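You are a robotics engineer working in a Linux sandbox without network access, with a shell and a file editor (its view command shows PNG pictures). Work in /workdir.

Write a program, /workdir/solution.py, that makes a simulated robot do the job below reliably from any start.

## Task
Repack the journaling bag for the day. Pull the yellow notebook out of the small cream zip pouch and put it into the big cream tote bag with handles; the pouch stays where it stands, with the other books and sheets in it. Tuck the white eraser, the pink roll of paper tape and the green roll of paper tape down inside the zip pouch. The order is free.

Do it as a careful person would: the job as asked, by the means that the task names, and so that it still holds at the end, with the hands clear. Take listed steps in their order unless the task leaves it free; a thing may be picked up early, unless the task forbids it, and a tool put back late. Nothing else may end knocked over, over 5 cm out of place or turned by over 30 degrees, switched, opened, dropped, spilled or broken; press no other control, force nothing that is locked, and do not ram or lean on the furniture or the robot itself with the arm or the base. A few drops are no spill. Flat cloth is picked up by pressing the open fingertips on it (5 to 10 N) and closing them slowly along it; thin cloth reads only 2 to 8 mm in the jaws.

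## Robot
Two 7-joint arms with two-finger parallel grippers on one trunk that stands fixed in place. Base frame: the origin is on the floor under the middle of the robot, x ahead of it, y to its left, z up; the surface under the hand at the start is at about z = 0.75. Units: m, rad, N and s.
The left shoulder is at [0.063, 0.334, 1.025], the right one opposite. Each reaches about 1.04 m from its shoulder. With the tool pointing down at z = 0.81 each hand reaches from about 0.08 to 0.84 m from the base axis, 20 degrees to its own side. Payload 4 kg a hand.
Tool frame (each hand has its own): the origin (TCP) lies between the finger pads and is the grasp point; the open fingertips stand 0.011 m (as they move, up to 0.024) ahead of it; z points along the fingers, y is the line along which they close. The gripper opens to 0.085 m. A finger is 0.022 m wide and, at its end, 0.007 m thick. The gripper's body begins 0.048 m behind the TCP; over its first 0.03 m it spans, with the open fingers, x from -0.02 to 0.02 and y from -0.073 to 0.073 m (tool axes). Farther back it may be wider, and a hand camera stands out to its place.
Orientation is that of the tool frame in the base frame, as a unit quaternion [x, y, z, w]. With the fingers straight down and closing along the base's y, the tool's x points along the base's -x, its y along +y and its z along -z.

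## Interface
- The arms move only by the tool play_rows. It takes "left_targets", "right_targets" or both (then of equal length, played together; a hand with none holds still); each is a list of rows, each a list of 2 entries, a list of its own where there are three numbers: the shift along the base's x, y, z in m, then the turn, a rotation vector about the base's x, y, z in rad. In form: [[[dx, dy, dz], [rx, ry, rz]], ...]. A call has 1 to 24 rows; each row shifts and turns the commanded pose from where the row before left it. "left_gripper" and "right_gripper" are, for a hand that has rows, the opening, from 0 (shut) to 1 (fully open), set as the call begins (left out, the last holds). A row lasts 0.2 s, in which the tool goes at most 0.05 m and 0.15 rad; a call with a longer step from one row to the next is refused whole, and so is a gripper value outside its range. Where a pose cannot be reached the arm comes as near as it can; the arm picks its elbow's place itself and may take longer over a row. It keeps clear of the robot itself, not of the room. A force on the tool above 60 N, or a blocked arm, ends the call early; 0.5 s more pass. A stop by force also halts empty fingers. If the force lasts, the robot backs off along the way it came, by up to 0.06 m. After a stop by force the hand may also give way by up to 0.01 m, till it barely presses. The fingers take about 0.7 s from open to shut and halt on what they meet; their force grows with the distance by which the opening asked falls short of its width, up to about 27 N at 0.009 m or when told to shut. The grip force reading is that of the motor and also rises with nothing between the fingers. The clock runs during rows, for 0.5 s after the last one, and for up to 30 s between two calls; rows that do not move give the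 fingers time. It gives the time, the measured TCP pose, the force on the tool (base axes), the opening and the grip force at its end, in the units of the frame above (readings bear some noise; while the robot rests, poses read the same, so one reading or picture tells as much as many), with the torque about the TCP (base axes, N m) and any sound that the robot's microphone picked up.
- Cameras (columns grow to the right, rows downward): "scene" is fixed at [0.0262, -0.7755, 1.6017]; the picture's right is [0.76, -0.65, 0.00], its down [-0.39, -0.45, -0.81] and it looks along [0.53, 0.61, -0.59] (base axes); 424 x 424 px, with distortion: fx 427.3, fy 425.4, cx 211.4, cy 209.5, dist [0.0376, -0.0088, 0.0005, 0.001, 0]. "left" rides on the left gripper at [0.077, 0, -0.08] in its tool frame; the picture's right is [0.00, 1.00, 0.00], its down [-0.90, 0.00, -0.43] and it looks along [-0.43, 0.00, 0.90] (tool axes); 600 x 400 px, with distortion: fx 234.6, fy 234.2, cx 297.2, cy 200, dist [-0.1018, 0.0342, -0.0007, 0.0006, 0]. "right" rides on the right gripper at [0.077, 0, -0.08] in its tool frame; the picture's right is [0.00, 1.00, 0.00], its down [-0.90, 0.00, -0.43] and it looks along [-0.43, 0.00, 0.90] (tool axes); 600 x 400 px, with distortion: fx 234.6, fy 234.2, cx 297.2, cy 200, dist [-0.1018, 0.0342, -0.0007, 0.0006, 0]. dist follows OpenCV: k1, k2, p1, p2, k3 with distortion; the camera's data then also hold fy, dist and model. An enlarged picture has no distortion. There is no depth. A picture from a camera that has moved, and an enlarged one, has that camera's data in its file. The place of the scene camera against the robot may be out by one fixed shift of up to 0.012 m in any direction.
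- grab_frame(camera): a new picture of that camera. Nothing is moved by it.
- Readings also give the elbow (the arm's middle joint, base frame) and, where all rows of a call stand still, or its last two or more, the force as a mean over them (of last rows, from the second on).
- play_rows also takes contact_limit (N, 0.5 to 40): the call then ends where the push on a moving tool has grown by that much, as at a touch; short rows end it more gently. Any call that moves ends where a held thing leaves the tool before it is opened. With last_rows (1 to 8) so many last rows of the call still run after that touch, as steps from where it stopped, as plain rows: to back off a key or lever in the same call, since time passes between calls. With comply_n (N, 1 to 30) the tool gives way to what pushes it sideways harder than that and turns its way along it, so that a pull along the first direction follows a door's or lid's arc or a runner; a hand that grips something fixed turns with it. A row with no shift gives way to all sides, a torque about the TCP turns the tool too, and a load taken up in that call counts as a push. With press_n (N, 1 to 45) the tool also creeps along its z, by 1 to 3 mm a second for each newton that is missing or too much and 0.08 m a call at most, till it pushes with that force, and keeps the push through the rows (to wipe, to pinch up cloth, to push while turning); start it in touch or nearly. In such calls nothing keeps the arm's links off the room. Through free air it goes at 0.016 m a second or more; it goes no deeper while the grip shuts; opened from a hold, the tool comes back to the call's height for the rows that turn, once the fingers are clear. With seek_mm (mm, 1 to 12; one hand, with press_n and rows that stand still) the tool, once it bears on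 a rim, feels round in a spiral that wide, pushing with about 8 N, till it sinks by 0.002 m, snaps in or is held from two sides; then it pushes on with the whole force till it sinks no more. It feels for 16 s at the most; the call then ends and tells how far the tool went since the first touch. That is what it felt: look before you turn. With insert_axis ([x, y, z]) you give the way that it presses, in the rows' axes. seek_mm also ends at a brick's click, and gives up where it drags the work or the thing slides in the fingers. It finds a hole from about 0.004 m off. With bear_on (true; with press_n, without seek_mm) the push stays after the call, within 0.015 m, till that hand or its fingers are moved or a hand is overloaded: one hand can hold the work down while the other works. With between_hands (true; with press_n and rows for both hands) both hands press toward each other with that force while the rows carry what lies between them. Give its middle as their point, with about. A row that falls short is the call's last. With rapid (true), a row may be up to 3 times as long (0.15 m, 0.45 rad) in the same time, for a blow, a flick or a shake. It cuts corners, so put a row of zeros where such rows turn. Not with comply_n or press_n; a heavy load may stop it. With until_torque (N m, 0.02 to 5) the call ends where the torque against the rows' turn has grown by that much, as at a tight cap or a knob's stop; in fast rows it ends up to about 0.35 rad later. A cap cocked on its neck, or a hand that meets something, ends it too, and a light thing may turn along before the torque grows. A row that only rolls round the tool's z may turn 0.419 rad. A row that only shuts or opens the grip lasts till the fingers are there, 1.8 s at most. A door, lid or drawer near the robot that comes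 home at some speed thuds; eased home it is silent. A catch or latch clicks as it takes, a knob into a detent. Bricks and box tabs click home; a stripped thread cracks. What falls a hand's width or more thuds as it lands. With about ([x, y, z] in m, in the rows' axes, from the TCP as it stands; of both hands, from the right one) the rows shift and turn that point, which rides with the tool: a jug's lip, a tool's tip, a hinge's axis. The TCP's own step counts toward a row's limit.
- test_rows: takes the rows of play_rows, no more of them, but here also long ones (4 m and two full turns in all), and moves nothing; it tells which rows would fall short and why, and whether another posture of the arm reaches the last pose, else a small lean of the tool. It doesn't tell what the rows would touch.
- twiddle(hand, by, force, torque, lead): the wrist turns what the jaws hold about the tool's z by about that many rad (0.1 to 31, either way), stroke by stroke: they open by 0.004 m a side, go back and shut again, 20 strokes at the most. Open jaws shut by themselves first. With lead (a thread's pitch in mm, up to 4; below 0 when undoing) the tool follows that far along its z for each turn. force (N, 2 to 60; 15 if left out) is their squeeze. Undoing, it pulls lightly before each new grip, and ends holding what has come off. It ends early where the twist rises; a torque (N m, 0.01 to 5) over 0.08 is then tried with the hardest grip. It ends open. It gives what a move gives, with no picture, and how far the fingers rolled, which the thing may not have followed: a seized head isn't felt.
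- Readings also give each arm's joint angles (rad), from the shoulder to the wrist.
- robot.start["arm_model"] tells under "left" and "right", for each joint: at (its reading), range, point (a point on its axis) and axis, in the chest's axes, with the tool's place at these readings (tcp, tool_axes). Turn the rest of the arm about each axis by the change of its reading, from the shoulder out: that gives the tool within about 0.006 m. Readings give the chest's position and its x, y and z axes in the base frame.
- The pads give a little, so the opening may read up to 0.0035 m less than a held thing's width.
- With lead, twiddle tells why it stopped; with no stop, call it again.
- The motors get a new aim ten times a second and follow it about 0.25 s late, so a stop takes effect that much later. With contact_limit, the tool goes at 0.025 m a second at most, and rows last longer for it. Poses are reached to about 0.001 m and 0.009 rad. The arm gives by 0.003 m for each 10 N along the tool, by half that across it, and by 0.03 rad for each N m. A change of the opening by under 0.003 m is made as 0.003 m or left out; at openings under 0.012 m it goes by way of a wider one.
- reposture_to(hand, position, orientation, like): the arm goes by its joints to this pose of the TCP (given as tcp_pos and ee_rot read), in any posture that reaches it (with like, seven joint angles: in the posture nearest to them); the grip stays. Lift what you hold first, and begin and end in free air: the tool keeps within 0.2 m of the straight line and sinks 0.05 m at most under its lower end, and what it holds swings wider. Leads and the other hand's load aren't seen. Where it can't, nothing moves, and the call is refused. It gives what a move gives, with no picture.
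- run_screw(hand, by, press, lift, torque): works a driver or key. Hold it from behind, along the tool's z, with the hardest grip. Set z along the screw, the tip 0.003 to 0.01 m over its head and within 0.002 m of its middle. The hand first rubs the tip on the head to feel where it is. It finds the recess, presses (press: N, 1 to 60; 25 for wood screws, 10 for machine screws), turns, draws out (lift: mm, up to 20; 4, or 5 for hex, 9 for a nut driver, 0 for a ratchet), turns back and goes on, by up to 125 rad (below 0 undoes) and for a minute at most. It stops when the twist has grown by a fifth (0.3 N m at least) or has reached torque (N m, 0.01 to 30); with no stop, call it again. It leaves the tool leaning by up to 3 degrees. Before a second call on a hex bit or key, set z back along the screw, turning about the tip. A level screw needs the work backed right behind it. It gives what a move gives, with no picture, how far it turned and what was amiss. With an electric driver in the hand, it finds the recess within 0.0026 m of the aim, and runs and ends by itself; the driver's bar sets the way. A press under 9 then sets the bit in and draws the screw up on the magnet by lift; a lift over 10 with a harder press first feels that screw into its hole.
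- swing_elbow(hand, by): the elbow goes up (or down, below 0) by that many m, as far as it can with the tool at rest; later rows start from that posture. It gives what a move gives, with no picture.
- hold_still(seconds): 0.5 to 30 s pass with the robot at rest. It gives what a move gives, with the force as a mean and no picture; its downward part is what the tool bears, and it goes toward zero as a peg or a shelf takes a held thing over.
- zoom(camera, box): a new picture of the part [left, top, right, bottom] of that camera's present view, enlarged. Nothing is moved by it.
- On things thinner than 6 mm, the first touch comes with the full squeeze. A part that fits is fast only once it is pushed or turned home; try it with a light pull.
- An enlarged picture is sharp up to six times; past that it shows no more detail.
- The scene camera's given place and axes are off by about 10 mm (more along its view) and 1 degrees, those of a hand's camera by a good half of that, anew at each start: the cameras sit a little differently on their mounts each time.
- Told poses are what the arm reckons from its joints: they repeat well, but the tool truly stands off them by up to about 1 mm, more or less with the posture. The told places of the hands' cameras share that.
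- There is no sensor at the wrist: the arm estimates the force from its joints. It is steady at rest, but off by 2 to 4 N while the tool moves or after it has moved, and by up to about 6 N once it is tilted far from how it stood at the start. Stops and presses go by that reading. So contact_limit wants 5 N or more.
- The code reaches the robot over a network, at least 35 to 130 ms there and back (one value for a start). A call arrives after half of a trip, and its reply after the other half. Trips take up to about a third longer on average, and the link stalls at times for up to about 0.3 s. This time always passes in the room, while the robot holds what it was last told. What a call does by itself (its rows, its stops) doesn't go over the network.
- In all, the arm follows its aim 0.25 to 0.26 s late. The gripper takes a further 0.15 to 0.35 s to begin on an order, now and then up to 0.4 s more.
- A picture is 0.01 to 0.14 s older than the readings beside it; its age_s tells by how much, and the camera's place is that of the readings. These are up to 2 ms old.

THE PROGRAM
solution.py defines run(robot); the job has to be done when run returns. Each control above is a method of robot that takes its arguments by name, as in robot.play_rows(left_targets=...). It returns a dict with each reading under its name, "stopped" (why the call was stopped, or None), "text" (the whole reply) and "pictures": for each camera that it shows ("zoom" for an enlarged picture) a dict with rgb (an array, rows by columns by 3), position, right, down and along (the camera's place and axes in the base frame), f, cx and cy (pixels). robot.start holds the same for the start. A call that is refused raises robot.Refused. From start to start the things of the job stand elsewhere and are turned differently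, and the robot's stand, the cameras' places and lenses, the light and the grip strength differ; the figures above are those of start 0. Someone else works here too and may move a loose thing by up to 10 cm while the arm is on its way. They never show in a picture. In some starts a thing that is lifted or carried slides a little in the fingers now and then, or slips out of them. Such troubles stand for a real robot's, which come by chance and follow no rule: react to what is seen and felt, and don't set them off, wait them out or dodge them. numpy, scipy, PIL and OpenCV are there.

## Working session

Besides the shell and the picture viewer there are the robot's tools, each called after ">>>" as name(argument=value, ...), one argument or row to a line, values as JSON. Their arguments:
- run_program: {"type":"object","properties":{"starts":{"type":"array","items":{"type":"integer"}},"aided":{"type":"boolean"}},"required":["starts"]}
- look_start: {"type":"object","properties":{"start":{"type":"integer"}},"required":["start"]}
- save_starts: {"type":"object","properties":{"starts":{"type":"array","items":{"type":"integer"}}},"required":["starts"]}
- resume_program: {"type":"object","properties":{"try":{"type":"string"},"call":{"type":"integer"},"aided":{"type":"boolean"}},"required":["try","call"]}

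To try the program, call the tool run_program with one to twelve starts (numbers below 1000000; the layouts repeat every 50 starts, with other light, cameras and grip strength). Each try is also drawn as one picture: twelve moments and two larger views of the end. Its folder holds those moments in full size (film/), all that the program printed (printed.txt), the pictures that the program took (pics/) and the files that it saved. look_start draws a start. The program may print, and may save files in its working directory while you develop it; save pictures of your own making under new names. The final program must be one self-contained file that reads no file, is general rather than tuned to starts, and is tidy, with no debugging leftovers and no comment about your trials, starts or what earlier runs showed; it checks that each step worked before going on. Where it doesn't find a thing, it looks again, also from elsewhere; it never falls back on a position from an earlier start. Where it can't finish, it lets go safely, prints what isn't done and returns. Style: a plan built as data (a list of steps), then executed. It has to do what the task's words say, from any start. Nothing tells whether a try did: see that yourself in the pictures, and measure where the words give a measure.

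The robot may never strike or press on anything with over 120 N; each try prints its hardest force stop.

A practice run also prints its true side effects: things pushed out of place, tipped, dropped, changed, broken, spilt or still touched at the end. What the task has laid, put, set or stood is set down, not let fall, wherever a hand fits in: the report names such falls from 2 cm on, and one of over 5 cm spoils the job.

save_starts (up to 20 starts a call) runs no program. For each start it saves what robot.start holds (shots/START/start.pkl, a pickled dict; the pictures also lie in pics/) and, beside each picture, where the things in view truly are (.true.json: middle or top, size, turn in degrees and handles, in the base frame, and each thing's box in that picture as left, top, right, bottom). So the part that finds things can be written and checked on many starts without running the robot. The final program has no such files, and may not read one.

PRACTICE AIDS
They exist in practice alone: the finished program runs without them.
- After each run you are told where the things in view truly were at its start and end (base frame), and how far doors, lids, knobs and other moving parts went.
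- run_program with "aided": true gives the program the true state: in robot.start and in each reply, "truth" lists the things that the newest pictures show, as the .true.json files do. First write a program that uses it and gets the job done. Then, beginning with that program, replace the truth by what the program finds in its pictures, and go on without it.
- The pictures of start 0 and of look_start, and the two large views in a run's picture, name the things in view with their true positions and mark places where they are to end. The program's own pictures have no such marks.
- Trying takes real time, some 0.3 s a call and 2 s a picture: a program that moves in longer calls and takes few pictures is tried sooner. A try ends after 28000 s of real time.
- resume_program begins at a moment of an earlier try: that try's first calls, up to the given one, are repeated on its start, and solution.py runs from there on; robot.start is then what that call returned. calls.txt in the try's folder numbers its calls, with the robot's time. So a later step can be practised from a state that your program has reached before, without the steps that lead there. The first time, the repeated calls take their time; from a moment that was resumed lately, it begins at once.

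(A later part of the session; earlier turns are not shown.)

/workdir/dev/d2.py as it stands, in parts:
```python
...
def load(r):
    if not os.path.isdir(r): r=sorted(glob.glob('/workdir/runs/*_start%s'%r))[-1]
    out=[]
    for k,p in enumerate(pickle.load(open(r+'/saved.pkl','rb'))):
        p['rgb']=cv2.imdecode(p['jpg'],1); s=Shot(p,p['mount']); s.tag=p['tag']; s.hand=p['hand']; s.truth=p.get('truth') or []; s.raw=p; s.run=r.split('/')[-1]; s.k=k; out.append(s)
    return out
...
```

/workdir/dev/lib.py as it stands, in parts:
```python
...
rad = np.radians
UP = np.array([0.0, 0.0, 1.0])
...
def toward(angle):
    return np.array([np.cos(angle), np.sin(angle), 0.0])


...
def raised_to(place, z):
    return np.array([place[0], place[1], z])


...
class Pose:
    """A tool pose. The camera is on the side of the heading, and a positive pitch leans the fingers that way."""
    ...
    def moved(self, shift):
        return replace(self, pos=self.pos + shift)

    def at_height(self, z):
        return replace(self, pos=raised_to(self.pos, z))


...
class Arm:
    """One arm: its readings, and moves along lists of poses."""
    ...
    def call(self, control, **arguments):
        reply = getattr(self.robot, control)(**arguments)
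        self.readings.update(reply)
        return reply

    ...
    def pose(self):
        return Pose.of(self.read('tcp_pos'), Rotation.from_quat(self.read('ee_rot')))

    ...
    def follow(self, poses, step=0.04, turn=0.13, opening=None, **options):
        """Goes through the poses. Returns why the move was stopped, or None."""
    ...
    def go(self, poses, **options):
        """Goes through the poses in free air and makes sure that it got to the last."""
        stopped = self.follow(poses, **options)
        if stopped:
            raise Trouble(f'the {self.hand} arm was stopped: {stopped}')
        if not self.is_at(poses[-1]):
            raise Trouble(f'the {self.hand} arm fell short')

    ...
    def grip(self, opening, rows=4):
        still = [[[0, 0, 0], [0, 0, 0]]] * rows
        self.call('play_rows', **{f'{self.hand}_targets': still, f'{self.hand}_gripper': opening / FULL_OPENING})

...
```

View /workdir/v/a.png

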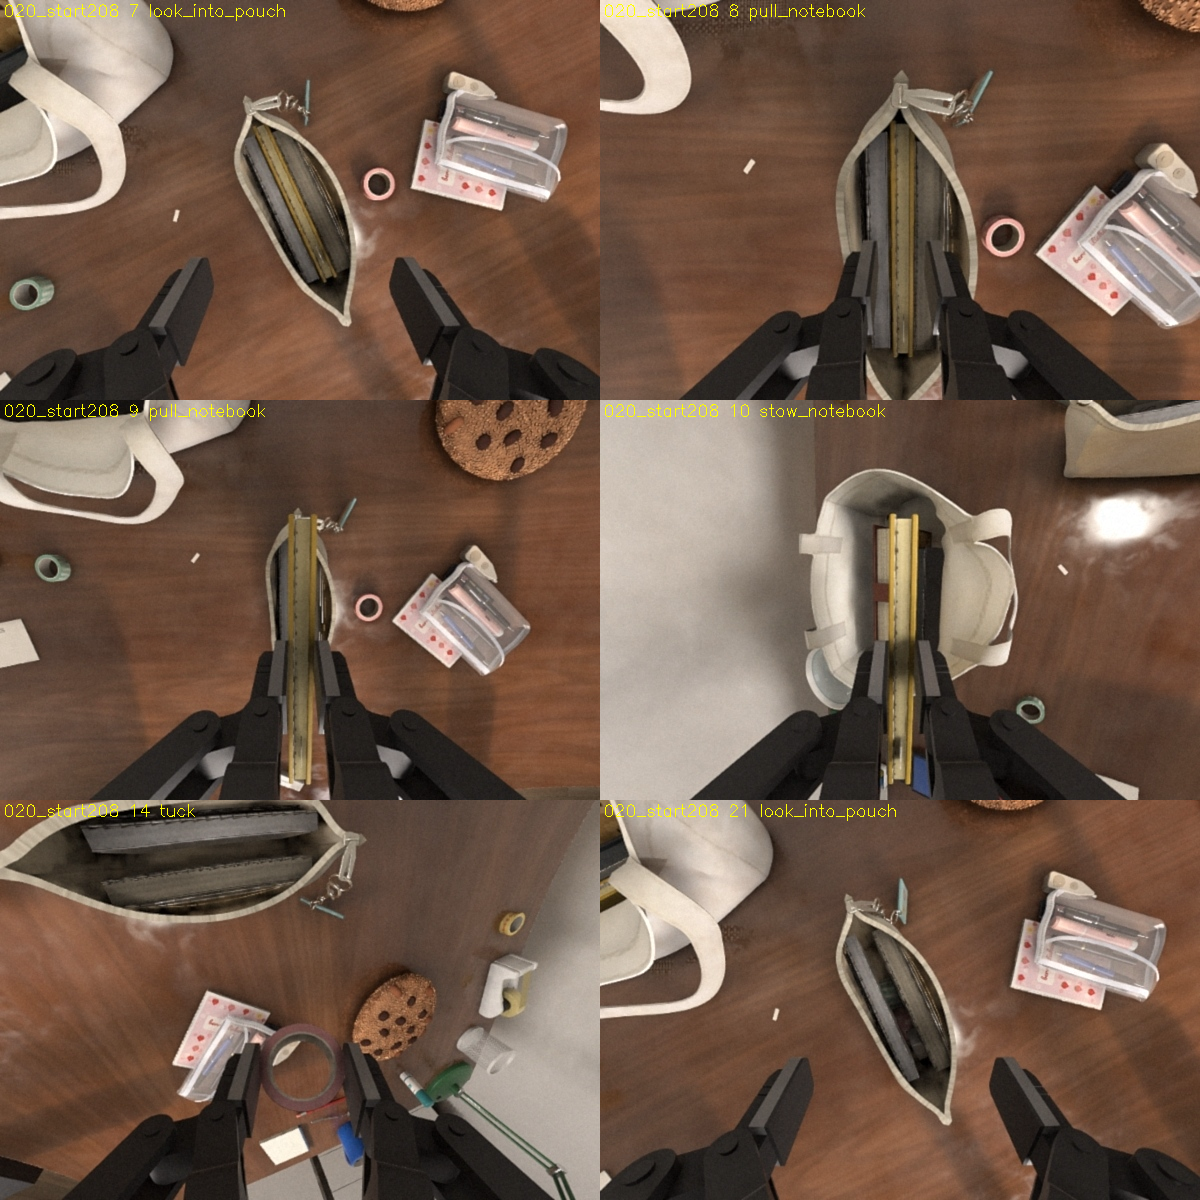

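```bash
cd /workdir/dev; cat > x2.py <<'E'
def run(robot):
    R = dict(robot.start); arm = Arm(robot, 'right', R)
    p0 = arm.pose; al = toward(p0.heading); ac = toward(p0.heading + np.pi / 2)
    c = raised_to(p0.pos, 0.895)
    ims = []
    def snap(tag):
        r = robot.grab_frame(camera='right'); im = r['pictures']['right']['rgb'][40:400, 197:397, ::-1].copy()
        im = cv2.resize(im, None, fx=2, fy=2, interpolation=cv2.INTER_CUBIC); cv2.putText(im, tag, (3, 16), 0, 0.6, (0, 255, 255), 1); ims.append(im)
        T = {t['name']: t for t in r['truth']}
        print(tag, 'z %.4f w %.1f' % (arm.pose.pos[2], arm.opening * 1e3), R['right_wrist_force'], [(T[n].get('handles') or [T[n]['centre']])[0][1] if n in T else None for n in ('white memo book cover', 'yellow notebook cover', 'grey notebook cover', 'canvas zip pouch')])
    still = [[[0, 0, 0], [0, 0, 0]]]
    arm.go([Pose(c, p0.heading)], opening=0.018); arm.grip(0.018)
    snap('above')
    arm.follow([Pose(raised_to(c, 0.87), p0.heading)], step=0.002, contact_limit=5)
    snap('touch')
    for w in (0.018, 0.023, 0.028, 0.034):
        arm.call('play_rows', right_targets=still * 4, right_gripper=w / 0.085, press_n=8, bear_on=True)
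        snap('press %d' % (w * 1e3))
    arm.go([arm.pose.moved(UP * 0.004)], step=0.002)
    snap('lifted')
    arm.grip(0.016)
    snap('closed')
    cv2.imwrite('x.png', np.vstack([np.hstack(ims[:4]), np.hstack(ims[4:])]))
E
cat lib.py x2.py > ../solution.py
```

```text
(no output)
```

>>> resume_program(
  try="020_start202",
  call=31,
  aided=true,
)

```text
start 202: the program ran to its end; ended at 98 s after 17 calls; force stops 0; side effects: memo book is still touched; picture: runs/025_start202/film.png
truly, at the start (base frame, m): yellow notebook middle [0.677, -0.256, 0.808], turned 82.0 degrees; canvas tote bag middle [0.968, -0.076, 0.834]; eraser middle [0.233, -0.092, 0.756], turned -147.0 degrees; canvas zip pouch middle [0.671, -0.255, 0.808]; washi tape roll middle [0.791, 0.116, 0.757], turned 16.0 degrees; washi tape roll middle [0.467, 0.17, 0.757], turned 146.0 degrees
truly, at the end (base frame, m): yellow notebook middle [0.677, -0.256, 0.808], turned 82.0 degrees; canvas tote bag middle [0.968, -0.076, 0.834]; eraser middle [0.233, -0.092, 0.756], turned -147.0 degrees; canvas zip pouch middle [0.671, -0.256, 0.808]; washi tape roll middle [0.791, 0.116, 0.757], turned 16.0 degrees; washi tape roll middle [0.467, 0.17, 0.757], turned 146.0 degrees; yellow notebook cover middle [0.678, -0.25, 0.807], turned to 0.0 degrees (shut 0.0, open 180.0); grey notebook cover middle [0.674, -0.262, 0.803], turned to -0.0 degrees (shut 0.0, open 180.0); sticker sheet middle [0.663, -0.279, 0.807], its own corners [[0.606, -0.27, 0.751], [0.72, -0.289, 0.751], [0.72, -0.287, 0.862], [0.606, -0.268, 0.862]], 9% lying open; white memo book middle [0.68, -0.24, 0.803], turned -99.0 degrees; kraft card middle [0.666, -0.282, 0.807], its own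 corners [[0.621, -0.277, 0.751], [0.711, -0.289, 0.751], [0.711, -0.286, 0.863], [0.622, -0.274, 0.863]], 11% lying open; sticker sheet middle [0.663, -0.277, 0.805], its own corners [[0.603, -0.268, 0.751], [0.723, -0.286, 0.751], [0.723, -0.285, 0.859], [0.603, -0.267, 0.859]], 9% lying open; grey notebook middle [0.672, -0.27, 0.802], turned 82.0 degrees; white memo book cover middle [0.681, -0.234, 0.804], turned to -0.0 degrees (shut 0.0, open 180.0); black sticker album middle [0.678, -0.23, 0.799], turned -99.0 degrees; black sticker album cover middle [0.678, -0.228, 0.8], turned to -0.0 degrees (shut 0.0, open 180.0)
truly, parts that move: zip pull turns from 0 (shut) to 25 (open) degrees: -5.7 at the start, -5.7 to -4 on the way, -4 at the end; yellow notebook cover turns from 0 (shut) to 180 (open) degrees: 0 at the start, 0 to 0 on the way, 0 at the end; key ring turns from 0 (shut) to 120 (open) degrees: -2.6 at the start, -2.6 to -2.6 on the way, -2.6 at the end; grey notebook cover turns from 0 (shut) to 180 (open) degrees: -0 at the start, -0 to -0 on the way, -0 at the end; white memo book cover turns from 0 (shut) to 180 (open) degrees: -0 at the start, -0 to -0 on the way, -0 at the end; black sticker album cover turns from 0 (shut) to 180 (open) degrees: -0 at the start, -0 to -0 on the way, -0 at the end
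above z 0.8949 w 18.0 [0.2, 1.1, 1.6] [-0.234, -0.249, -0.261, -0.255]
touch z 0.8791 w 18.0 [-0.1, 0.9, 2.5] [-0.234, -0.249, -0.261, -0.255]
press 18 z 0.8789 w 18.5 [-1.7, 1.0, 7.7] [-0.234, -0.249, -0.261, -0.255]
press 23 z 0.8786 w 23.3 [-2.2, 0.7, 8.4] [-0.231, -0.249, -0.261, -0.255]
press 28 z 0.8835 w 28.3 [1.1, 0.1, 6.6] [-0.234, -0.249, -0.262, -0.255]
press 34 z 0.8777 w 34.8 [2.4, 0.9, 4.7] [-0.234, -0.249, -0.261, -0.255]
lifted z 0.8777 w 34.3 [0.5, 0.7, 2.0] [-0.234, -0.249, -0.261, -0.255]
closed z 0.8790 w 15.6 [0.3, 0.8, 2.8] [-0.235, -0.249, -0.261, -0.256]
```

View /workdir/runs/025_start202/x.png

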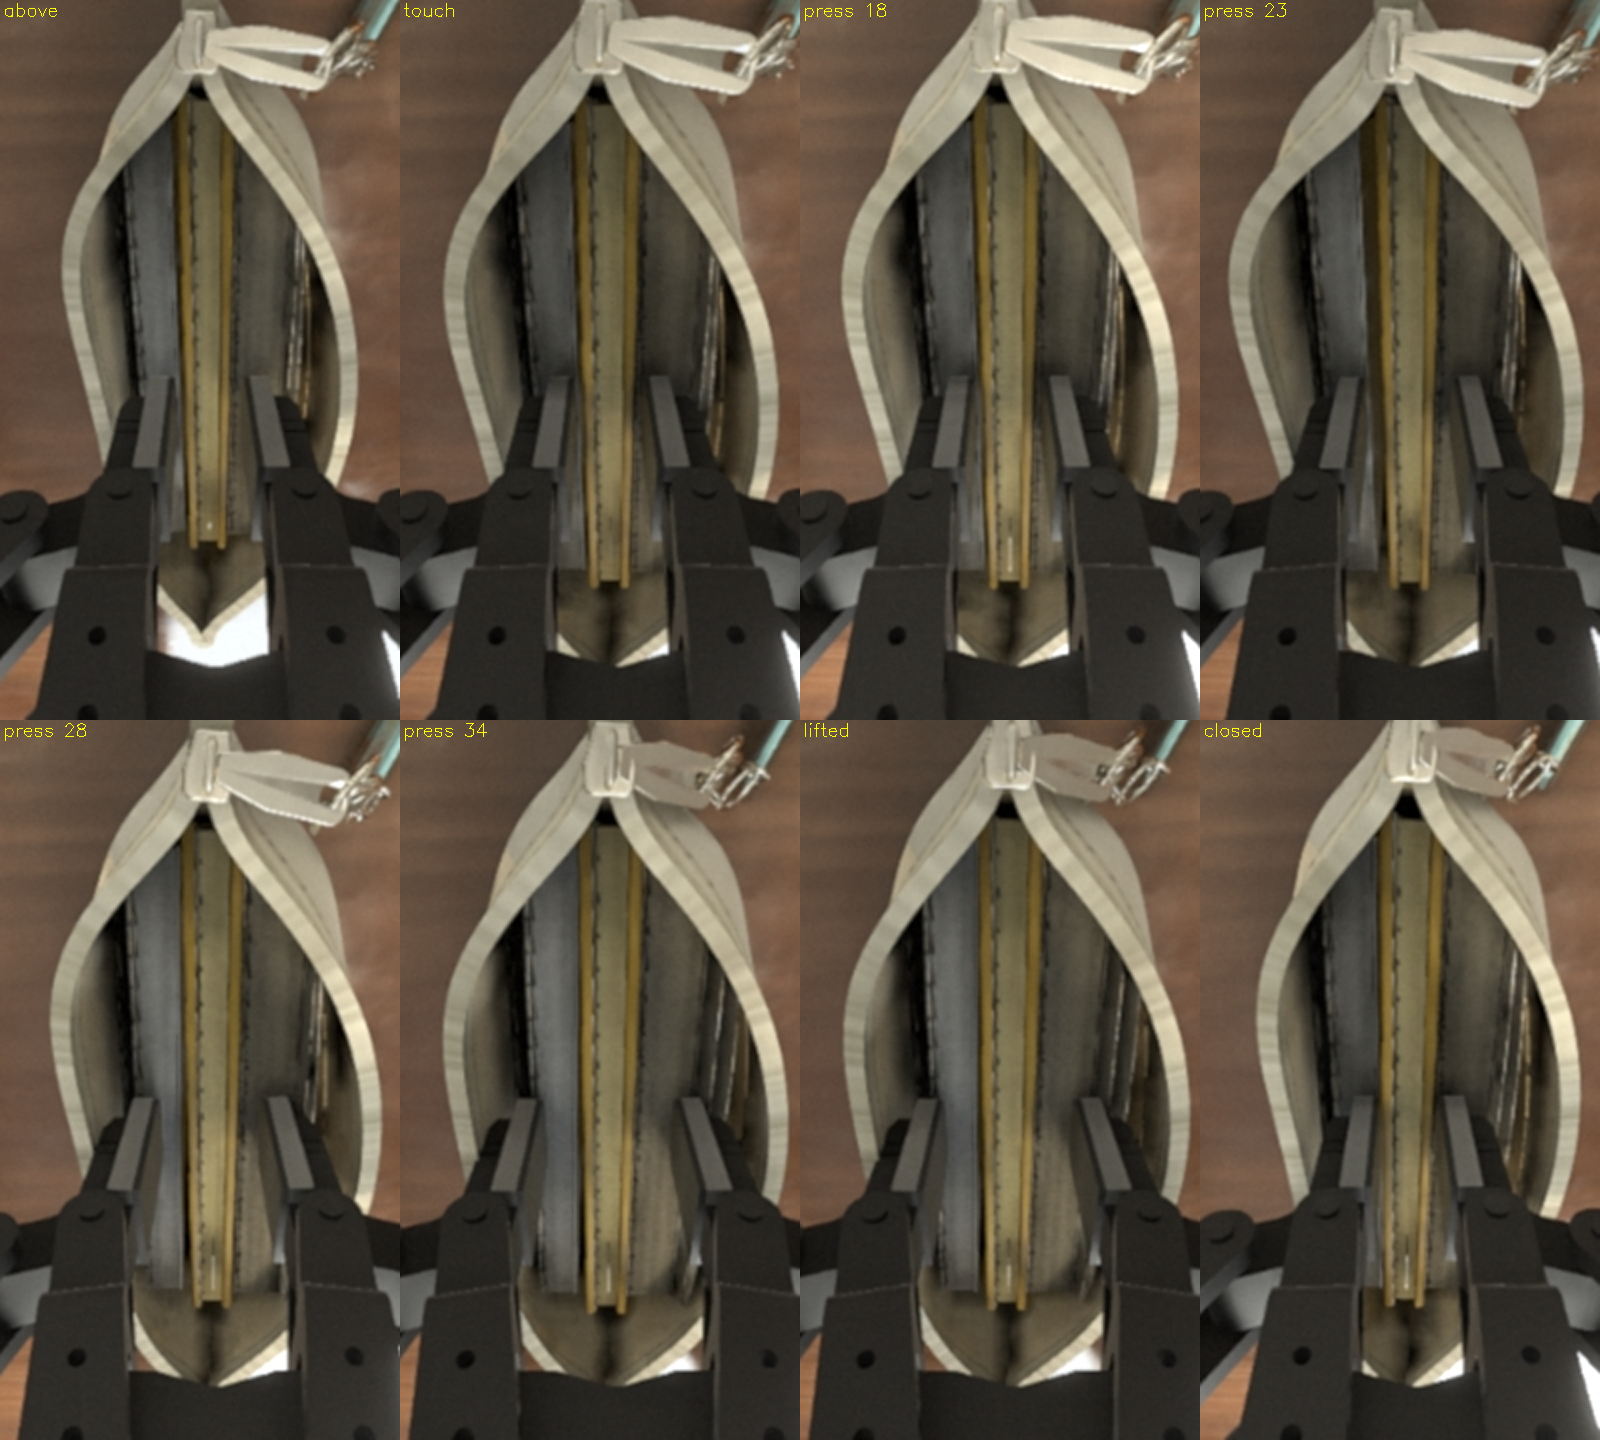

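```bash
cd /workdir/dev; cat > x3.py <<'E'
def run(robot):
    R = dict(robot.start); arm = Arm(robot, 'right', R)
    p0 = arm.pose; al = toward(p0.heading); ac = toward(p0.heading + np.pi / 2)
    ims = []
    def snap(tag):
        r = robot.grab_frame(camera='right'); im = r['pictures']['right']['rgb'][40:400, 147:447, ::-1].copy()
        im = cv2.resize(im, None, fx=1.4, fy=1.4, interpolation=cv2.INTER_CUBIC); cv2.putText(im, tag, (3, 16), 0, 0.6, (0, 255, 255), 1); ims.append(im)
        T = {t['name']: t for t in r['truth']}
        print(tag, 'z %.4f w %.1f' % (arm.pose.pos[2], arm.opening * 1e3), R['right_wrist_force'], R['right_grasp_force'], [T[n]['centre'] if n in T else None for n in ('yellow notebook', 'canvas zip pouch')], T.get('yellow notebook', {}).get('tilt'), T.get('yellow notebook cover', {}).get('now'))
    still = [[[0, 0, 0], [0, 0, 0]]]
    arm.go([p0.at_height(0.888)], opening=0.021); arm.grip(0.021, 2)
    arm.follow([p0.at_height(0.874)], step=0.002, contact_limit=5)
    snap('touch')
    r = arm.call('play_rows', right_targets=still * 5, right_gripper=0.009 / 0.085, press_n=5)
    print(r['stopped'])
    snap('pinched')
    p = arm.pose
    print(arm.follow([p.moved(UP * 0.008 - al * 0.008)], step=0.004))
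    snap('8')
    top = p.moved(UP * 0.136 - al * 0.010)
    print(arm.follow([p.moved(UP * 0.04 - al * 0.010), top], step=0.02))
    snap('top')
    turned = replace(top, heading=top.heading + rad(40))
    print(arm.follow([turned, turned.moved(-UP * 0.007)]))
    print(arm.follow([turned.moved(-UP * 0.018)], step=0.002, contact_limit=5))
    snap('rest'); print('lift', arm.pose.pos[2] - p.pos[2])
    arm.grip(0.020, 3)
    snap('open')
    print(arm.follow([arm.pose.moved(-UP * 0.019)], step=0.006))
    arm.grip(0)
    snap('deep')
    print(arm.follow([arm.pose.moved(UP * 0.03)], step=0.01))
    snap('up')
    cv2.imwrite('x.png', np.vstack([np.hstack(ims[:4]), np.hstack(ims[4:])]))
E
cat lib.py x3.py > ../solution.py
```

```text
(no output)
```

>>> resume_program(
  try="020_start202",
  call=31,
  aided=true,
)

```text
start 202: the program ran to its end; ended at 103 s after 20 calls; force stops 0; side effects: sticker album was pushed out of place; memo book was pushed out of place; grey notebook was pushed out of place; pouch was pushed out of place; sticker sheet was pushed out of place; yellow notebook was dropped, not set down; picture: runs/026_start202/film.png
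truly, at the start (base frame, m): yellow notebook middle [0.677, -0.256, 0.808], turned 82.0 degrees; canvas tote bag middle [0.968, -0.076, 0.834]; eraser middle [0.233, -0.092, 0.756], turned -147.0 degrees; canvas zip pouch middle [0.671, -0.255, 0.808]; washi tape roll middle [0.791, 0.116, 0.757], turned 16.0 degrees; washi tape roll middle [0.467, 0.17, 0.757], turned 146.0 degrees
truly, at the end (base frame, m): yellow notebook middle [0.668, -0.127, 0.758], turned 132.0 degrees; canvas tote bag middle [0.968, -0.076, 0.834]; eraser middle [0.233, -0.092, 0.756], turned -147.0 degrees; canvas zip pouch middle [0.66, -0.335, 0.773]; washi tape roll middle [0.791, 0.116, 0.757], turned 16.0 degrees; washi tape roll middle [0.467, 0.17, 0.757], turned 146.0 degrees; white memo book cover middle [0.659, -0.346, 0.781], turned to -0.0 degrees (shut 0.0, open 180.0); white memo book middle [0.659, -0.346, 0.775], turned -99.0 degrees; sticker sheet middle [0.656, -0.332, 0.753], its own corners [[0.603, -0.27, 0.754], [0.724, -0.287, 0.754], [0.709, -0.394, 0.752], [0.588, -0.376, 0.752]], 100% lying open; sticker sheet middle [0.656, -0.334, 0.752], its own corners [[0.607, -0.271, 0.753], [0.721, -0.287, 0.753], [0.705, -0.397, 0.752], [0.591, -0.38, 0.752]], 100% lying open; kraft card middle [0.659, -0.337, 0.752], its own corners [[0.622, -0.276, 0.752], [0.711, -0.288, 0.753], [0.696, -0.399, 0.752], [0.607, -0.387, 0.752]], 100% lying open; yellow notebook cover middle [0.668, -0.128, 0.752], turned to -0.0 degrees (shut 0.0, open 180.0); pouch zip slider middle [0.747, -0.414, 0.774], turned 173.0 degrees; acrylic charm middle [0.8, -0.357, 0.754], turned to -76.7 degrees (shut 0.0, open 120.0); zip pull middle [0.747, -0.427, 0.762], turned to -44.4 degrees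 (shut 0.0, open 25.0); pink sticker book cover middle [0.594, -0.484, 0.755], turned to -0.0 degrees (shut 0.0, open 180.0)
truly, parts that move: zip pull turns from 0 (shut) to 25 (open) degrees: -5.7 at the start, -44.4 to 25 on the way, -44.4 at the end; yellow notebook cover turns from 0 (shut) to 180 (open) degrees: 0 at the start, 0 to 0 on the way, -0 at the end; key ring turns from 0 (shut) to 120 (open) degrees: -2.6 at the start, -31.1 to 52.9 on the way, 45.3 at the end; grey notebook cover turns from 0 (shut) to 180 (open) degrees: -0 at the start, -0 to -0 on the way, -0 at the end; white memo book cover turns from 0 (shut) to 180 (open) degrees: -0 at the start, -0 to -0 on the way, -0 at the end; black sticker album cover turns from 0 (shut) to 180 (open) degrees: -0 at the start, -0 to -0 on the way, -0 at the end; lobster clasp turns from 0 (shut) to 110 (open) degrees: -3.6 at the start, -19.2 to 25.8 on the way, 25.8 at the end; acrylic charm turns from 0 (shut) to 120 (open) degrees: -76.7 at the start, -76.7 to -76.7 on the way, -76.7 at the end
touch z 0.8796 w 21.1 [0.4, 0.4, 2.9] 0.0 [[0.677, -0.256, 0.808], [0.671, -0.255, 0.808]] 90 0.0
None
pinched z 0.8809 w 13.2 [-1.1, 1.5, 5.2] 21.9 [[0.678, -0.257, 0.808], [0.671, -0.255, 0.808]] 92 -0.0
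None
8 z 0.8868 w 13.2 [0.5, 0.1, -1.6] 22.6 [[0.67, -0.257, 0.814], [0.671, -0.255, 0.808]] 92 -0.0
None
top z 1.0174 w 13.2 [0.1, 0.2, -1.1] 22.8 [[0.667, -0.256, 0.945], [0.671, -0.255, 0.808]] 92 -0.0
None
None
rest z 0.9981 w 13.2 [-0.1, 1.3, -0.2] 22.4 [[0.67, -0.255, 0.925], [0.672, -0.255, 0.807]] 92 -0.0
lift 0.11719999999999997
open z 0.9979 w 19.7 [0.0, 1.3, 0.9] 0.1 [[0.668, -0.127, 0.758], [0.664, -0.308, 0.789]] 180 None
None
deep z 0.9793 w 0.0 [1.1, -0.6, 2.3] 30.8 [[0.668, -0.127, 0.758], [0.66, -0.335, 0.773]] 180 -0.0
None
up z 1.0099 w 0.0 [0.9, 0.7, -0.3] 30.9 [[0.668, -0.127, 0.758], [0.66, -0.335, 0.773]] 180 -0.0
```

View /workdir/runs/026_start202/x.png

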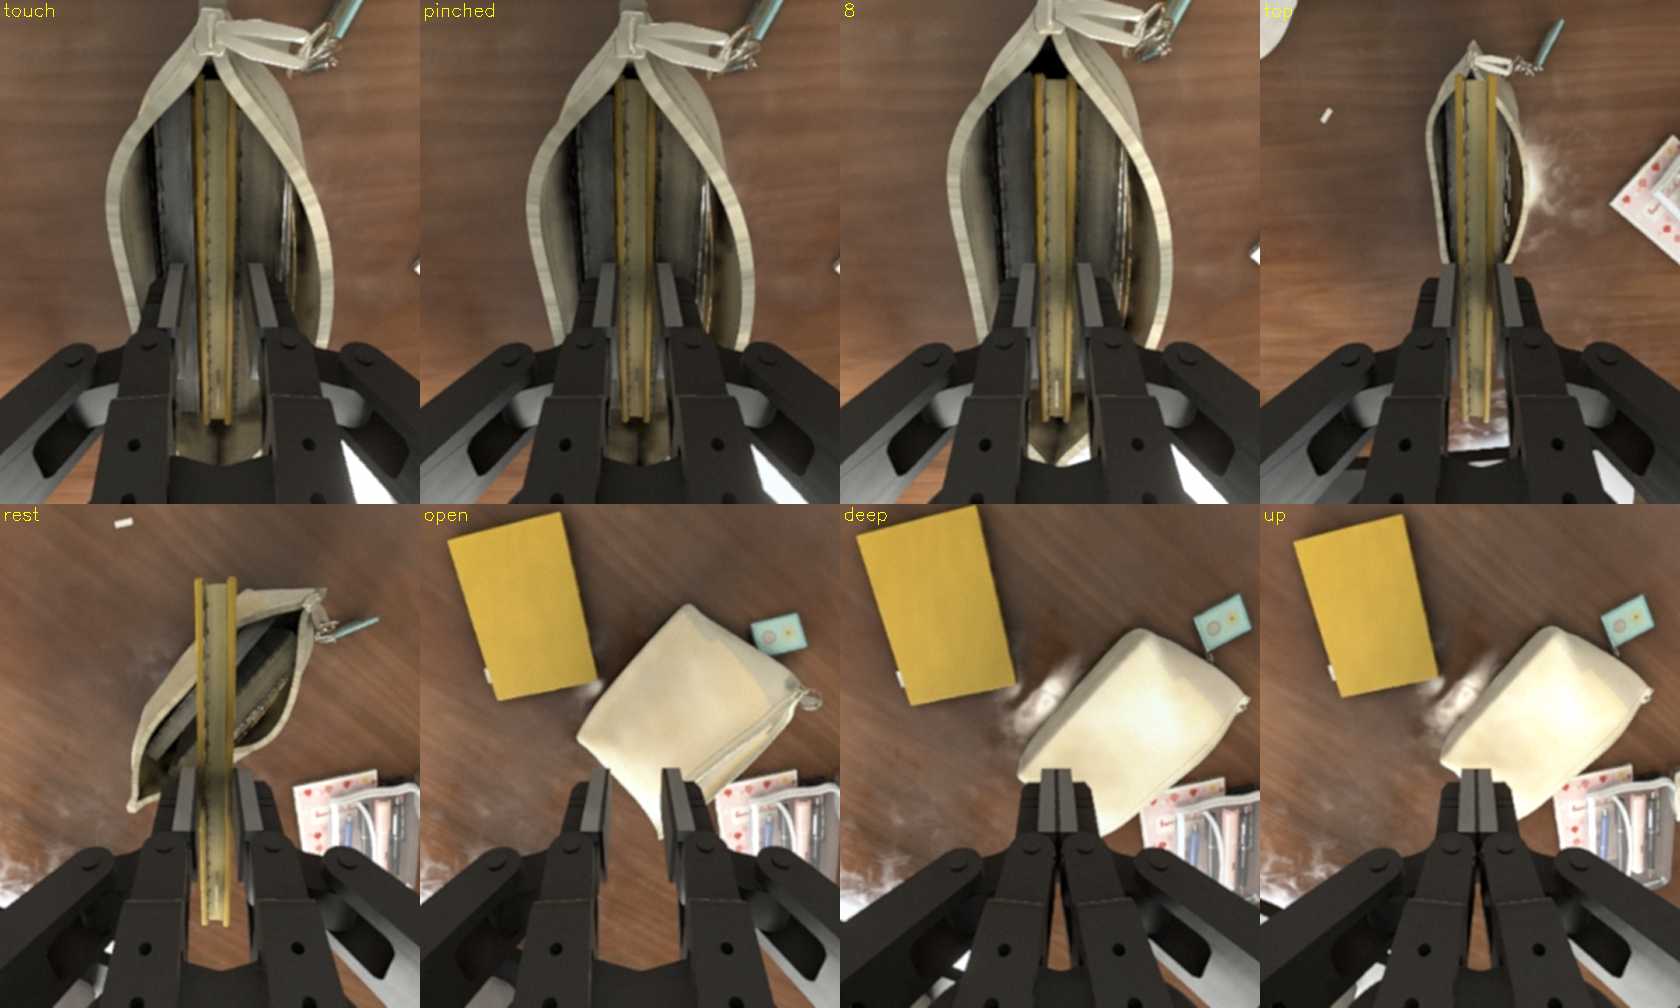

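```bash
cd /workdir/dev; sed -i 's/UP \* 0.136 - al/UP * 0.113 - al/; s/rad(40))/rad(9))/; s/turned.moved(-UP \* 0.007)\]))/turned.moved(-UP * 0.003)], turn=0.06))/; s/turned.moved(-UP \* 0.018)\]/turned.moved(-UP * 0.016)]/' x3.py; cat lib.py x3.py > ../solution.py; grep -n turned x3.py
```

```text
23:    turned = replace(top, heading=top.heading + rad(9))
24:    print(arm.follow([turned, turned.moved(-UP * 0.003)], turn=0.06))
25:    print(arm.follow([turned.moved(-UP * 0.016)], step=0.002, contact_limit=5))
```

>>> resume_program(
  try="020_start202",
  call=31,
  aided=true,
)

```text
start 202: the program ran to its end; ended at 102 s after 20 calls; force stops 0; side effects: yellow notebook is still touched; yellow notebook cover is still touched; picture: runs/027_start202/film.png
truly, at the start (base frame, m): yellow notebook middle [0.677, -0.256, 0.808], turned 82.0 degrees; canvas tote bag middle [0.968, -0.076, 0.834]; eraser middle [0.233, -0.092, 0.756], turned -147.0 degrees; canvas zip pouch middle [0.671, -0.255, 0.808]; washi tape roll middle [0.791, 0.116, 0.757], turned 16.0 degrees; washi tape roll middle [0.467, 0.17, 0.757], turned 146.0 degrees
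truly, at the end (base frame, m): yellow notebook middle [0.669, -0.254, 0.942], turned 118.0 degrees; canvas tote bag middle [0.968, -0.076, 0.834]; eraser middle [0.233, -0.092, 0.756], turned -147.0 degrees; canvas zip pouch middle [0.671, -0.255, 0.808]; washi tape roll middle [0.791, 0.116, 0.757], turned 16.0 degrees; washi tape roll middle [0.467, 0.17, 0.757], turned 146.0 degrees; yellow notebook cover middle [0.669, -0.247, 0.94], turned to -0.1 degrees (shut 0.0, open 180.0); pouch zip slider middle [0.764, -0.265, 0.875], turned 166.0 degrees; zip pull middle [0.761, -0.276, 0.869], turned to 25.0 degrees (shut 0.0, open 25.0); key ring middle [0.76, -0.286, 0.853], turned to -26.9 degrees (shut 0.0, open 120.0); kraft card middle [0.666, -0.28, 0.807], its own corners [[0.621, -0.277, 0.751], [0.711, -0.289, 0.751], [0.711, -0.283, 0.863], [0.622, -0.271, 0.863]], 12% lying open; sticker sheet middle [0.663, -0.278, 0.807], its own corners [[0.605, -0.273, 0.751], [0.72, -0.289, 0.751], [0.721, -0.283, 0.862], [0.606, -0.267, 0.862]], 12% lying open; sticker sheet middle [0.663, -0.277, 0.805], its own corners [[0.602, -0.271, 0.751], [0.723, -0.288, 0.751], [0.724, -0.283, 0.859], [0.603, -0.267, 0.859]], 12% lying open; white memo book cover middle [0.68, -0.234, 0.804], turned to -0.0 degrees (shut 0.0, open 180.0); white memo book middle [0.679, -0.24, 0.803], turned -98.0 degrees; lobster clasp middle [0.761, -0.292, 0.831], turned to -14.6 degrees (shut 0.0, open 110.0)
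truly, parts that move: zip pull turns from 0 (shut) to 25 (open) degrees: -5.7 at the start, -5.7 to 25 on the way, 25 at the end; yellow notebook cover turns from 0 (shut) to 180 (open) degrees: 0 at the start, -0.1 to 0.3 on the way, -0.1 at the end; key ring turns from 0 (shut) to 120 (open) degrees: -2.6 at the start, -29.7 to -2.6 on the way, -26.9 at the end; grey notebook cover turns from 0 (shut) to 180 (open) degrees: -0 at the start, -0 to -0 on the way, 0 at the end; white memo book cover turns from 0 (shut) to 180 (open) degrees: -0 at the start, -0 to -0 on the way, -0 at the end; black sticker album cover turns from 0 (shut) to 180 (open) degrees: -0 at the start, -0 to -0 on the way, -0 at the end; lobster clasp turns from 0 (shut) to 110 (open) degrees: -11.5 at the start, -18.3 to -11.5 on the way, -14.6 at the end
touch z 0.8797 w 21.1 [0.3, 1.0, 1.8] 0.0 [[0.677, -0.256, 0.808], [0.671, -0.255, 0.808]] 90 0.0
None
pinched z 0.8810 w 13.2 [-1.0, 2.0, 3.7] 22.1 [[0.677, -0.257, 0.808], [0.671, -0.255, 0.808]] 92 -0.0
None
8 z 0.8860 w 13.2 [0.7, 0.4, -1.6] 22.6 [[0.67, -0.256, 0.813], [0.671, -0.255, 0.808]] 92 -0.0
None
top z 0.9947 w 13.2 [0.3, -0.4, -1.1] 22.3 [[0.667, -0.256, 0.921], [0.671, -0.255, 0.808]] 92 -0.0
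None
stopped in row 6 (right hand): the force on the tool changed by as much as was asked; the commanded pose now lies on the row's line, as far along as the tool got
rest z 0.9845 w 13.2 [0.2, 0.0, 1.2] 22.0 [[0.669, -0.255, 0.912], [0.671, -0.256, 0.808]] 92 -0.0
lift 0.10350000000000004
open z 0.9844 w 19.7 [0.0, -0.3, 1.4] 0.1 [[0.669, -0.256, 0.912], [0.671, -0.256, 0.808]] 92 0.3
None
deep z 0.9652 w 13.2 [0.5, -0.3, 1.2] 39.2 [[0.669, -0.254, 0.912], [0.671, -0.255, 0.808]] 91 -0.1
None
up z 0.9953 w 13.2 [0.4, 0.7, -1.3] 38.8 [[0.669, -0.254, 0.942], [0.671, -0.255, 0.808]] 91 -0.1
```

View /workdir/runs/027_start202/x.png

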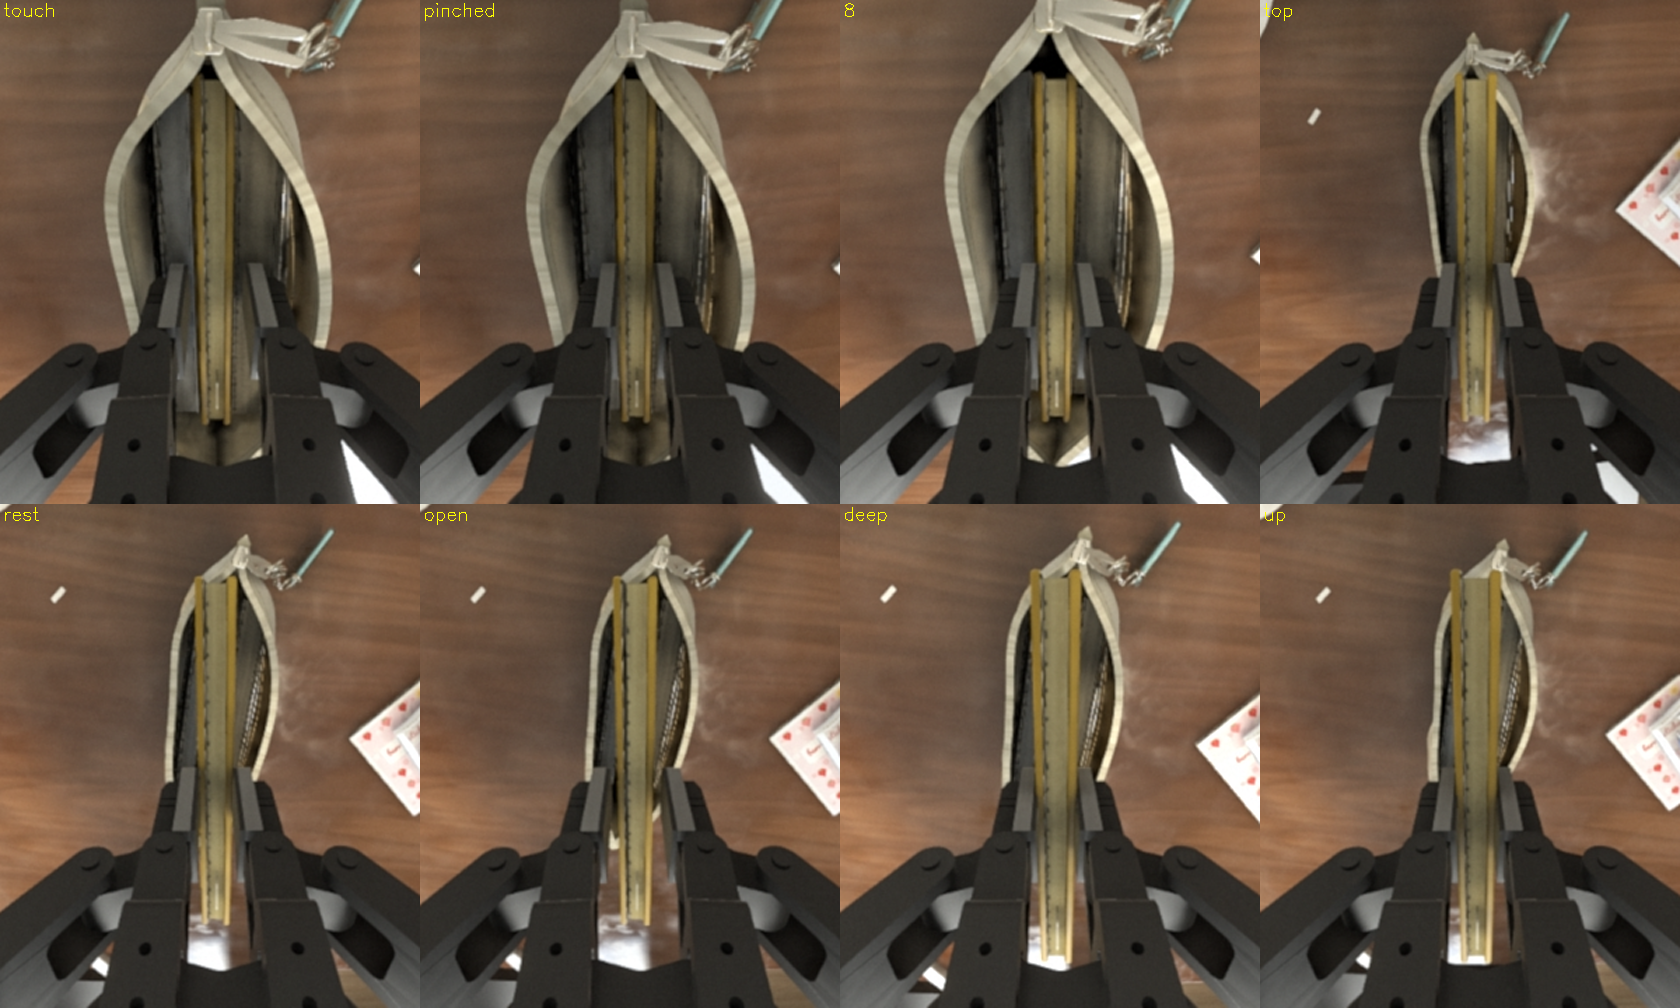

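```bash
cd /workdir/dev; cat > x4.py <<'E'
def run(robot):
    R = dict(robot.start); arm = Arm(robot, 'right', R)
    p0 = arm.pose; al = toward(p0.heading); ac = toward(p0.heading + np.pi / 2)
    def say(tag):
        T = {t['name']: t for t in R['truth']}
        print(tag, 'z %.4f y %.4f w %.1f' % (arm.pose.pos[2], arm.pose.pos[1], arm.opening * 1e3), R['right_wrist_force'], R['right_grasp_force'], T['yellow notebook']['centre'], T['yellow notebook']['tilt'])
    still = [[[0, 0, 0], [0, 0, 0]]]
    for name in ('plain', 'low', 'press10', 'lowwhile', 'flat'):
        if name == 'flat': p0 = replace(p0, pitch=0)
        arm.go([p0.at_height(0.886)], opening=0.021); arm.grip(0.021, 2)
        arm.follow([p0.at_height(0.874)], step=0.002, contact_limit=5)
        say(name + ' touch')
        if name == 'low':
            arm.follow([arm.pose.moved(-UP * 0.002)]); say('  low')
        if name == 'press10': arm.call('play_rows', right_targets=still * 5, right_gripper=0.009 / 0.085, press_n=10)
        elif name in ('lowwhile', 'flat'): arm.call('play_rows', right_targets=[[[0, 0, -0.002], [0, 0, 0]]] + still * 4, right_gripper=0.009 / 0.085)
        else: arm.grip(0.009, 5)
        robot.grab_frame(camera='right'); arm.call('hold_still', seconds=0.5)
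        say('  pinched')
        arm.follow([arm.pose.moved(UP * 0.003)]); say('  up3')
        arm.follow([arm.pose.moved(-UP * 0.002)])
        arm.grip(0.021)
E
cat lib.py x4.py > ../solution.py
```

```text
(no output)
```

>>> resume_program(
  try="020_start202",
  call=31,
  aided=true,
)

```text
start 202: the program ran to its end; ended at 139 s after 46 calls; force stops 1, the hardest at 60 N; side effects: memo book is still touched; picture: runs/028_start202/film.png
truly, at the start (base frame, m): yellow notebook middle [0.677, -0.256, 0.808], turned 82.0 degrees; canvas tote bag middle [0.968, -0.076, 0.834]; eraser middle [0.233, -0.092, 0.756], turned -147.0 degrees; canvas zip pouch middle [0.671, -0.255, 0.808]; washi tape roll middle [0.791, 0.116, 0.757], turned 16.0 degrees; washi tape roll middle [0.467, 0.17, 0.757], turned 146.0 degrees
truly, at the end (base frame, m): yellow notebook middle [0.678, -0.256, 0.808], turned 82.0 degrees; canvas tote bag middle [0.968, -0.076, 0.834]; eraser middle [0.233, -0.092, 0.756], turned -147.0 degrees; canvas zip pouch middle [0.677, -0.254, 0.808]; washi tape roll middle [0.791, 0.116, 0.757], turned 16.0 degrees; washi tape roll middle [0.467, 0.17, 0.757], turned 146.0 degrees; yellow notebook cover middle [0.679, -0.25, 0.807], turned to 0.0 degrees (shut 0.0, open 180.0); grey notebook cover middle [0.676, -0.262, 0.803], turned to -0.0 degrees (shut 0.0, open 180.0); kraft card middle [0.671, -0.281, 0.807], its own corners [[0.626, -0.277, 0.751], [0.716, -0.289, 0.751], [0.716, -0.283, 0.863], [0.627, -0.272, 0.863]], 12% lying open; sticker sheet middle [0.668, -0.279, 0.807], its own corners [[0.61, -0.274, 0.751], [0.725, -0.289, 0.751], [0.726, -0.283, 0.862], [0.611, -0.268, 0.862]],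 12% lying open; sticker sheet middle [0.668, -0.278, 0.805], its own corners [[0.607, -0.272, 0.751], [0.728, -0.288, 0.751], [0.729, -0.283, 0.859], [0.608, -0.267, 0.859]], 12% lying open; grey notebook middle [0.675, -0.27, 0.803], turned 83.0 degrees; white memo book middle [0.69, -0.242, 0.803], turned 82.0 degrees; white memo book cover middle [0.69, -0.235, 0.803], turned to -0.0 degrees (shut 0.0, open 180.0); black sticker album middle [0.685, -0.23, 0.799], turned 46.0 degrees; black sticker album cover middle [0.685, -0.228, 0.8], turned to 0.0 degrees (shut 0.0, open 180.0)
truly, parts that move: zip pull turns from 0 (shut) to 25 (open) degrees: -5.7 at the start, -5.7 to 25 on the way, 25 at the end; yellow notebook cover turns from 0 (shut) to 180 (open) degrees: 0 at the start, 0 to 0.9 on the way, 0 at the end; key ring turns from 0 (shut) to 120 (open) degrees: -2.6 at the start, -2.6 to -2.6 on the way, -2.6 at the end; grey notebook cover turns from 0 (shut) to 180 (open) degrees: -0 at the start, -0 to -0 on the way, -0 at the end; white memo book cover turns from 0 (shut) to 180 (open) degrees: -0 at the start, -0 to -0 on the way, -0 at the end; black sticker album cover turns from 0 (shut) to 180 (open) degrees: -0 at the start, -0 to -0 on the way, 0 at the end
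plain touch z 0.8796 y -0.2542 w 21.1 [-0.7, 1.6, 2.6] 0.0 [0.677, -0.256, 0.808] 90
  pinched z 0.8809 y -0.2545 w 13.2 [0.1, 0.7, 6.8] 22.8 [0.677, -0.257, 0.808] 91
  up3 z 0.8825 y -0.2545 w 13.2 [0.4, 0.9, -1.7] 22.3 [0.678, -0.257, 0.809] 91
low touch z 0.8798 y -0.2542 w 20.9 [-0.8, 0.0, 1.2] 0.0 [0.677, -0.258, 0.808] 91
  low z 0.8797 y -0.2543 w 20.9 [-0.3, 0.4, 3.0] 0.7 [0.677, -0.258, 0.808] 91
  pinched z 0.8800 y -0.2548 w 13.2 [-0.5, 0.8, 3.8] 24.4 [0.678, -0.257, 0.808] 91
  up3 z 0.8800 y -0.2547 w 13.2 [0.6, 1.0, 2.9] 24.5 [0.677, -0.257, 0.808] 91
press10 touch z 0.8796 y -0.2543 w 20.9 [0.1, 0.2, 1.1] 0.0 [0.677, -0.258, 0.808] 91
  pinched z 0.8856 y -0.2549 w 13.2 [0.6, 0.9, 5.1] 25.7 [0.682, -0.257, 0.814] 91
  up3 z 0.8851 y -0.2548 w 13.2 [0.8, 0.9, 2.1] 25.7 [0.68, -0.257, 0.814] 91
lowwhile touch z 0.8798 y -0.2551 w 20.9 [0.2, 0.5, 1.3] 0.1 [0.679, -0.258, 0.808] 90
  pinched z 0.8809 y -0.2538 w 13.2 [-0.2, 1.0, 4.9] 23.3 [0.679, -0.257, 0.808] 92
  up3 z 0.8807 y -0.2542 w 13.2 [0.2, 1.8, 0.9] 22.8 [0.679, -0.257, 0.808] 92
flat touch z 0.8790 y -0.2542 w 20.4 [0.0, -0.4, 1.9] 0.0 [0.679, -0.258, 0.808] 91
  pinched z 0.8791 y -0.2542 w 13.2 [-0.2, -0.3, 7.4] 24.0 [0.678, -0.257, 0.808] 92
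  up3 z 0.8794 y -0.2543 w 13.2 [-0.5, 1.0, -0.8] 23.9 [0.678, -0.257, 0.808] 92
```

```bash
cd /workdir/dev; head -30 ../runs/020_start212/log.txt | cut -c1-330; sed -n 1,14p ../runs/020_start212/calls.txt | cut -c1-200; python - <<'E'
import pickle,glob,numpy as np
np.set_printoptions(precision=2,suppress=True,linewidth=200)
J={'left':[], 'right':[]};P={'left':[], 'right':[]}
for f in sorted(glob.glob('/workdir/shots/*/start.pkl')):
    s=pickle.load(open(f,'rb'))
    for h in J: J[h].append(s[h+'_joint angles']); P[h].append(s[h+'_tcp_pos'])
for h in J:
    j=np.array(J[h]);p=np.array(P[h]); print(h,len(j)); print(j.min(0),j.max(0)); print(p.min(0),p.max(0)); print(np.sort(j[:,6]))
E
```

```text
   0.0 survey
   9.5   look 0 survey_shots left w 85.2 
  13.8   look 1 survey_shots left w 85.2 
  16.4   look 2 survey_shots left w 85.2 
  26.2   TEXT right hand out of reach, approached as far as the arm can: row 7 (row 7: joint 6, 7 at its end (1 is at the shoulder); short by 0.004 m and 0.122 rad)
  26.2   TROUBLE in survey_shots Trouble('the right arm fell short') w 85.2 [ 349.5  479.5 1199.3] [ 0.7 -0.3  0.8  1.6  0.3  1.5 -0.3]
  26.2 let_go
  29.1 survey
  34.0   look 3 survey_shots left w 85.2 
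  38.5   look 4 survey_shots left w 85.2 
  41.1   look 5 survey_shots left w 85.2 
  49.2   TEXT right hand out of reach, approached as far as the arm can: row 1 (row 1: joint 6, 7 at its end (1 is at the shoulder); short by 0.004 m and 0.105 rad)
  49.2   TROUBLE in survey_shots Trouble('the right arm fell short') w 85.2 [ 350.7  479.9 1200.7] [ 0.8 -0.3  0.8  1.5  0.3  1.6 -0.3]
  49.2 let_go
  52.1 survey
  56.9   look 6 survey_shots left w 85.2 
  61.1   look 7 survey_shots left w 85.2 
  64.0   look 8 survey_shots left w 85.2 
  72.0   TEXT right hand out of reach, approached as far as the arm can: row 1 (row 1: joint 6, 7 at its end (1 is at the shoulder); short by 0.004 m and 0.105 rad)
  72.0   TROUBLE in survey_shots Trouble('the right arm fell short') w 85.2 [ 349.2  479.8 1199.8] [ 0.8 -0.3  0.8  1.6  0.3  1.6 -0.3]
  72.0 let_go
  74.9 pull_notebook yellow notebook
  74.9   TROUBLE in pull_notebook KeyError(Model(name='pouch', size=array([0.2, 0.1, 0.1]), probes=[(array([-0.1,  0. ]), np.float64(2.073639537722757), (1.0, 1.0, 1.0)), (array([-0.1,  0. ]), np.float64(5.21523219131255), (1.0, 1.0, 1.0)), (array([-0.1,  0. ]), np.float64(2.0476557970383262), (1.0, 1.0, 1.0)), (array([-0.1,  0.
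  74.9 end
1 5.4 s play_rows
2 8.5 s play_rows
3 9.5 s hold_still
4 9.6 s grab_frame
5 12.7 s play_rows
6 13.8 s hold_still
7 13.8 s grab_frame
8 15.4 s play_rows
9 16.4 s hold_still
10 16.5 s grab_frame
11 19.2 s play_rows
12 26.2 s play_rows
13 27.5 s play_rows
14 29.1 s play_rows
left 50
[-0.91 -0.09 -1.87  0.59 -0.02  1.62 -2.93] [1.01 0.61 0.51 1.49 0.54 1.94 2.96]
[ 0.3  -0.05  1.15] [0.46 0.44 1.23]
[-2.93 -2.93 -2.88 -2.72  2.17  2.27  2.38  2.38  2.39  2.42  2.42  2.43  2.46  2.47  2.47  2.48  2.48  2.49  2.49  2.51  2.51  2.51  2.52  2.52  2.53  2.54  2.56  2.56  2.57  2.58  2.58  2.58  2.58
  2.6   2.61  2.62  2.62  2.62  2.62  2.62  2.65  2.66  2.68  2.68  2.72  2.82  2.82  2.82  2.95  2.96]
right 50
[-2.   -0.51 -1.67  0.69 -0.31  1.62 -2.83] [2.29 0.55 1.65 1.49 0.52 1.96 2.67]
[ 0.28 -0.59  1.15] [0.46 0.06 1.25]
[-2.83 -2.68 -2.67 -2.58 -2.57 -2.5  -2.48 -2.44 -2.37 -2.37 -2.24  2.26  2.28  2.36  2.37  2.43  2.43  2.44  2.45  2.46  2.47  2.48  2.49  2.5   2.5   2.5   2.51  2.51  2.52  2.53  2.54  2.54  2.55
  2.57  2.58  2.58  2.59  2.59  2.59  2.61  2.61  2.61  2.61  2.62  2.62  2.63  2.64  2.66  2.66  2.67]
```

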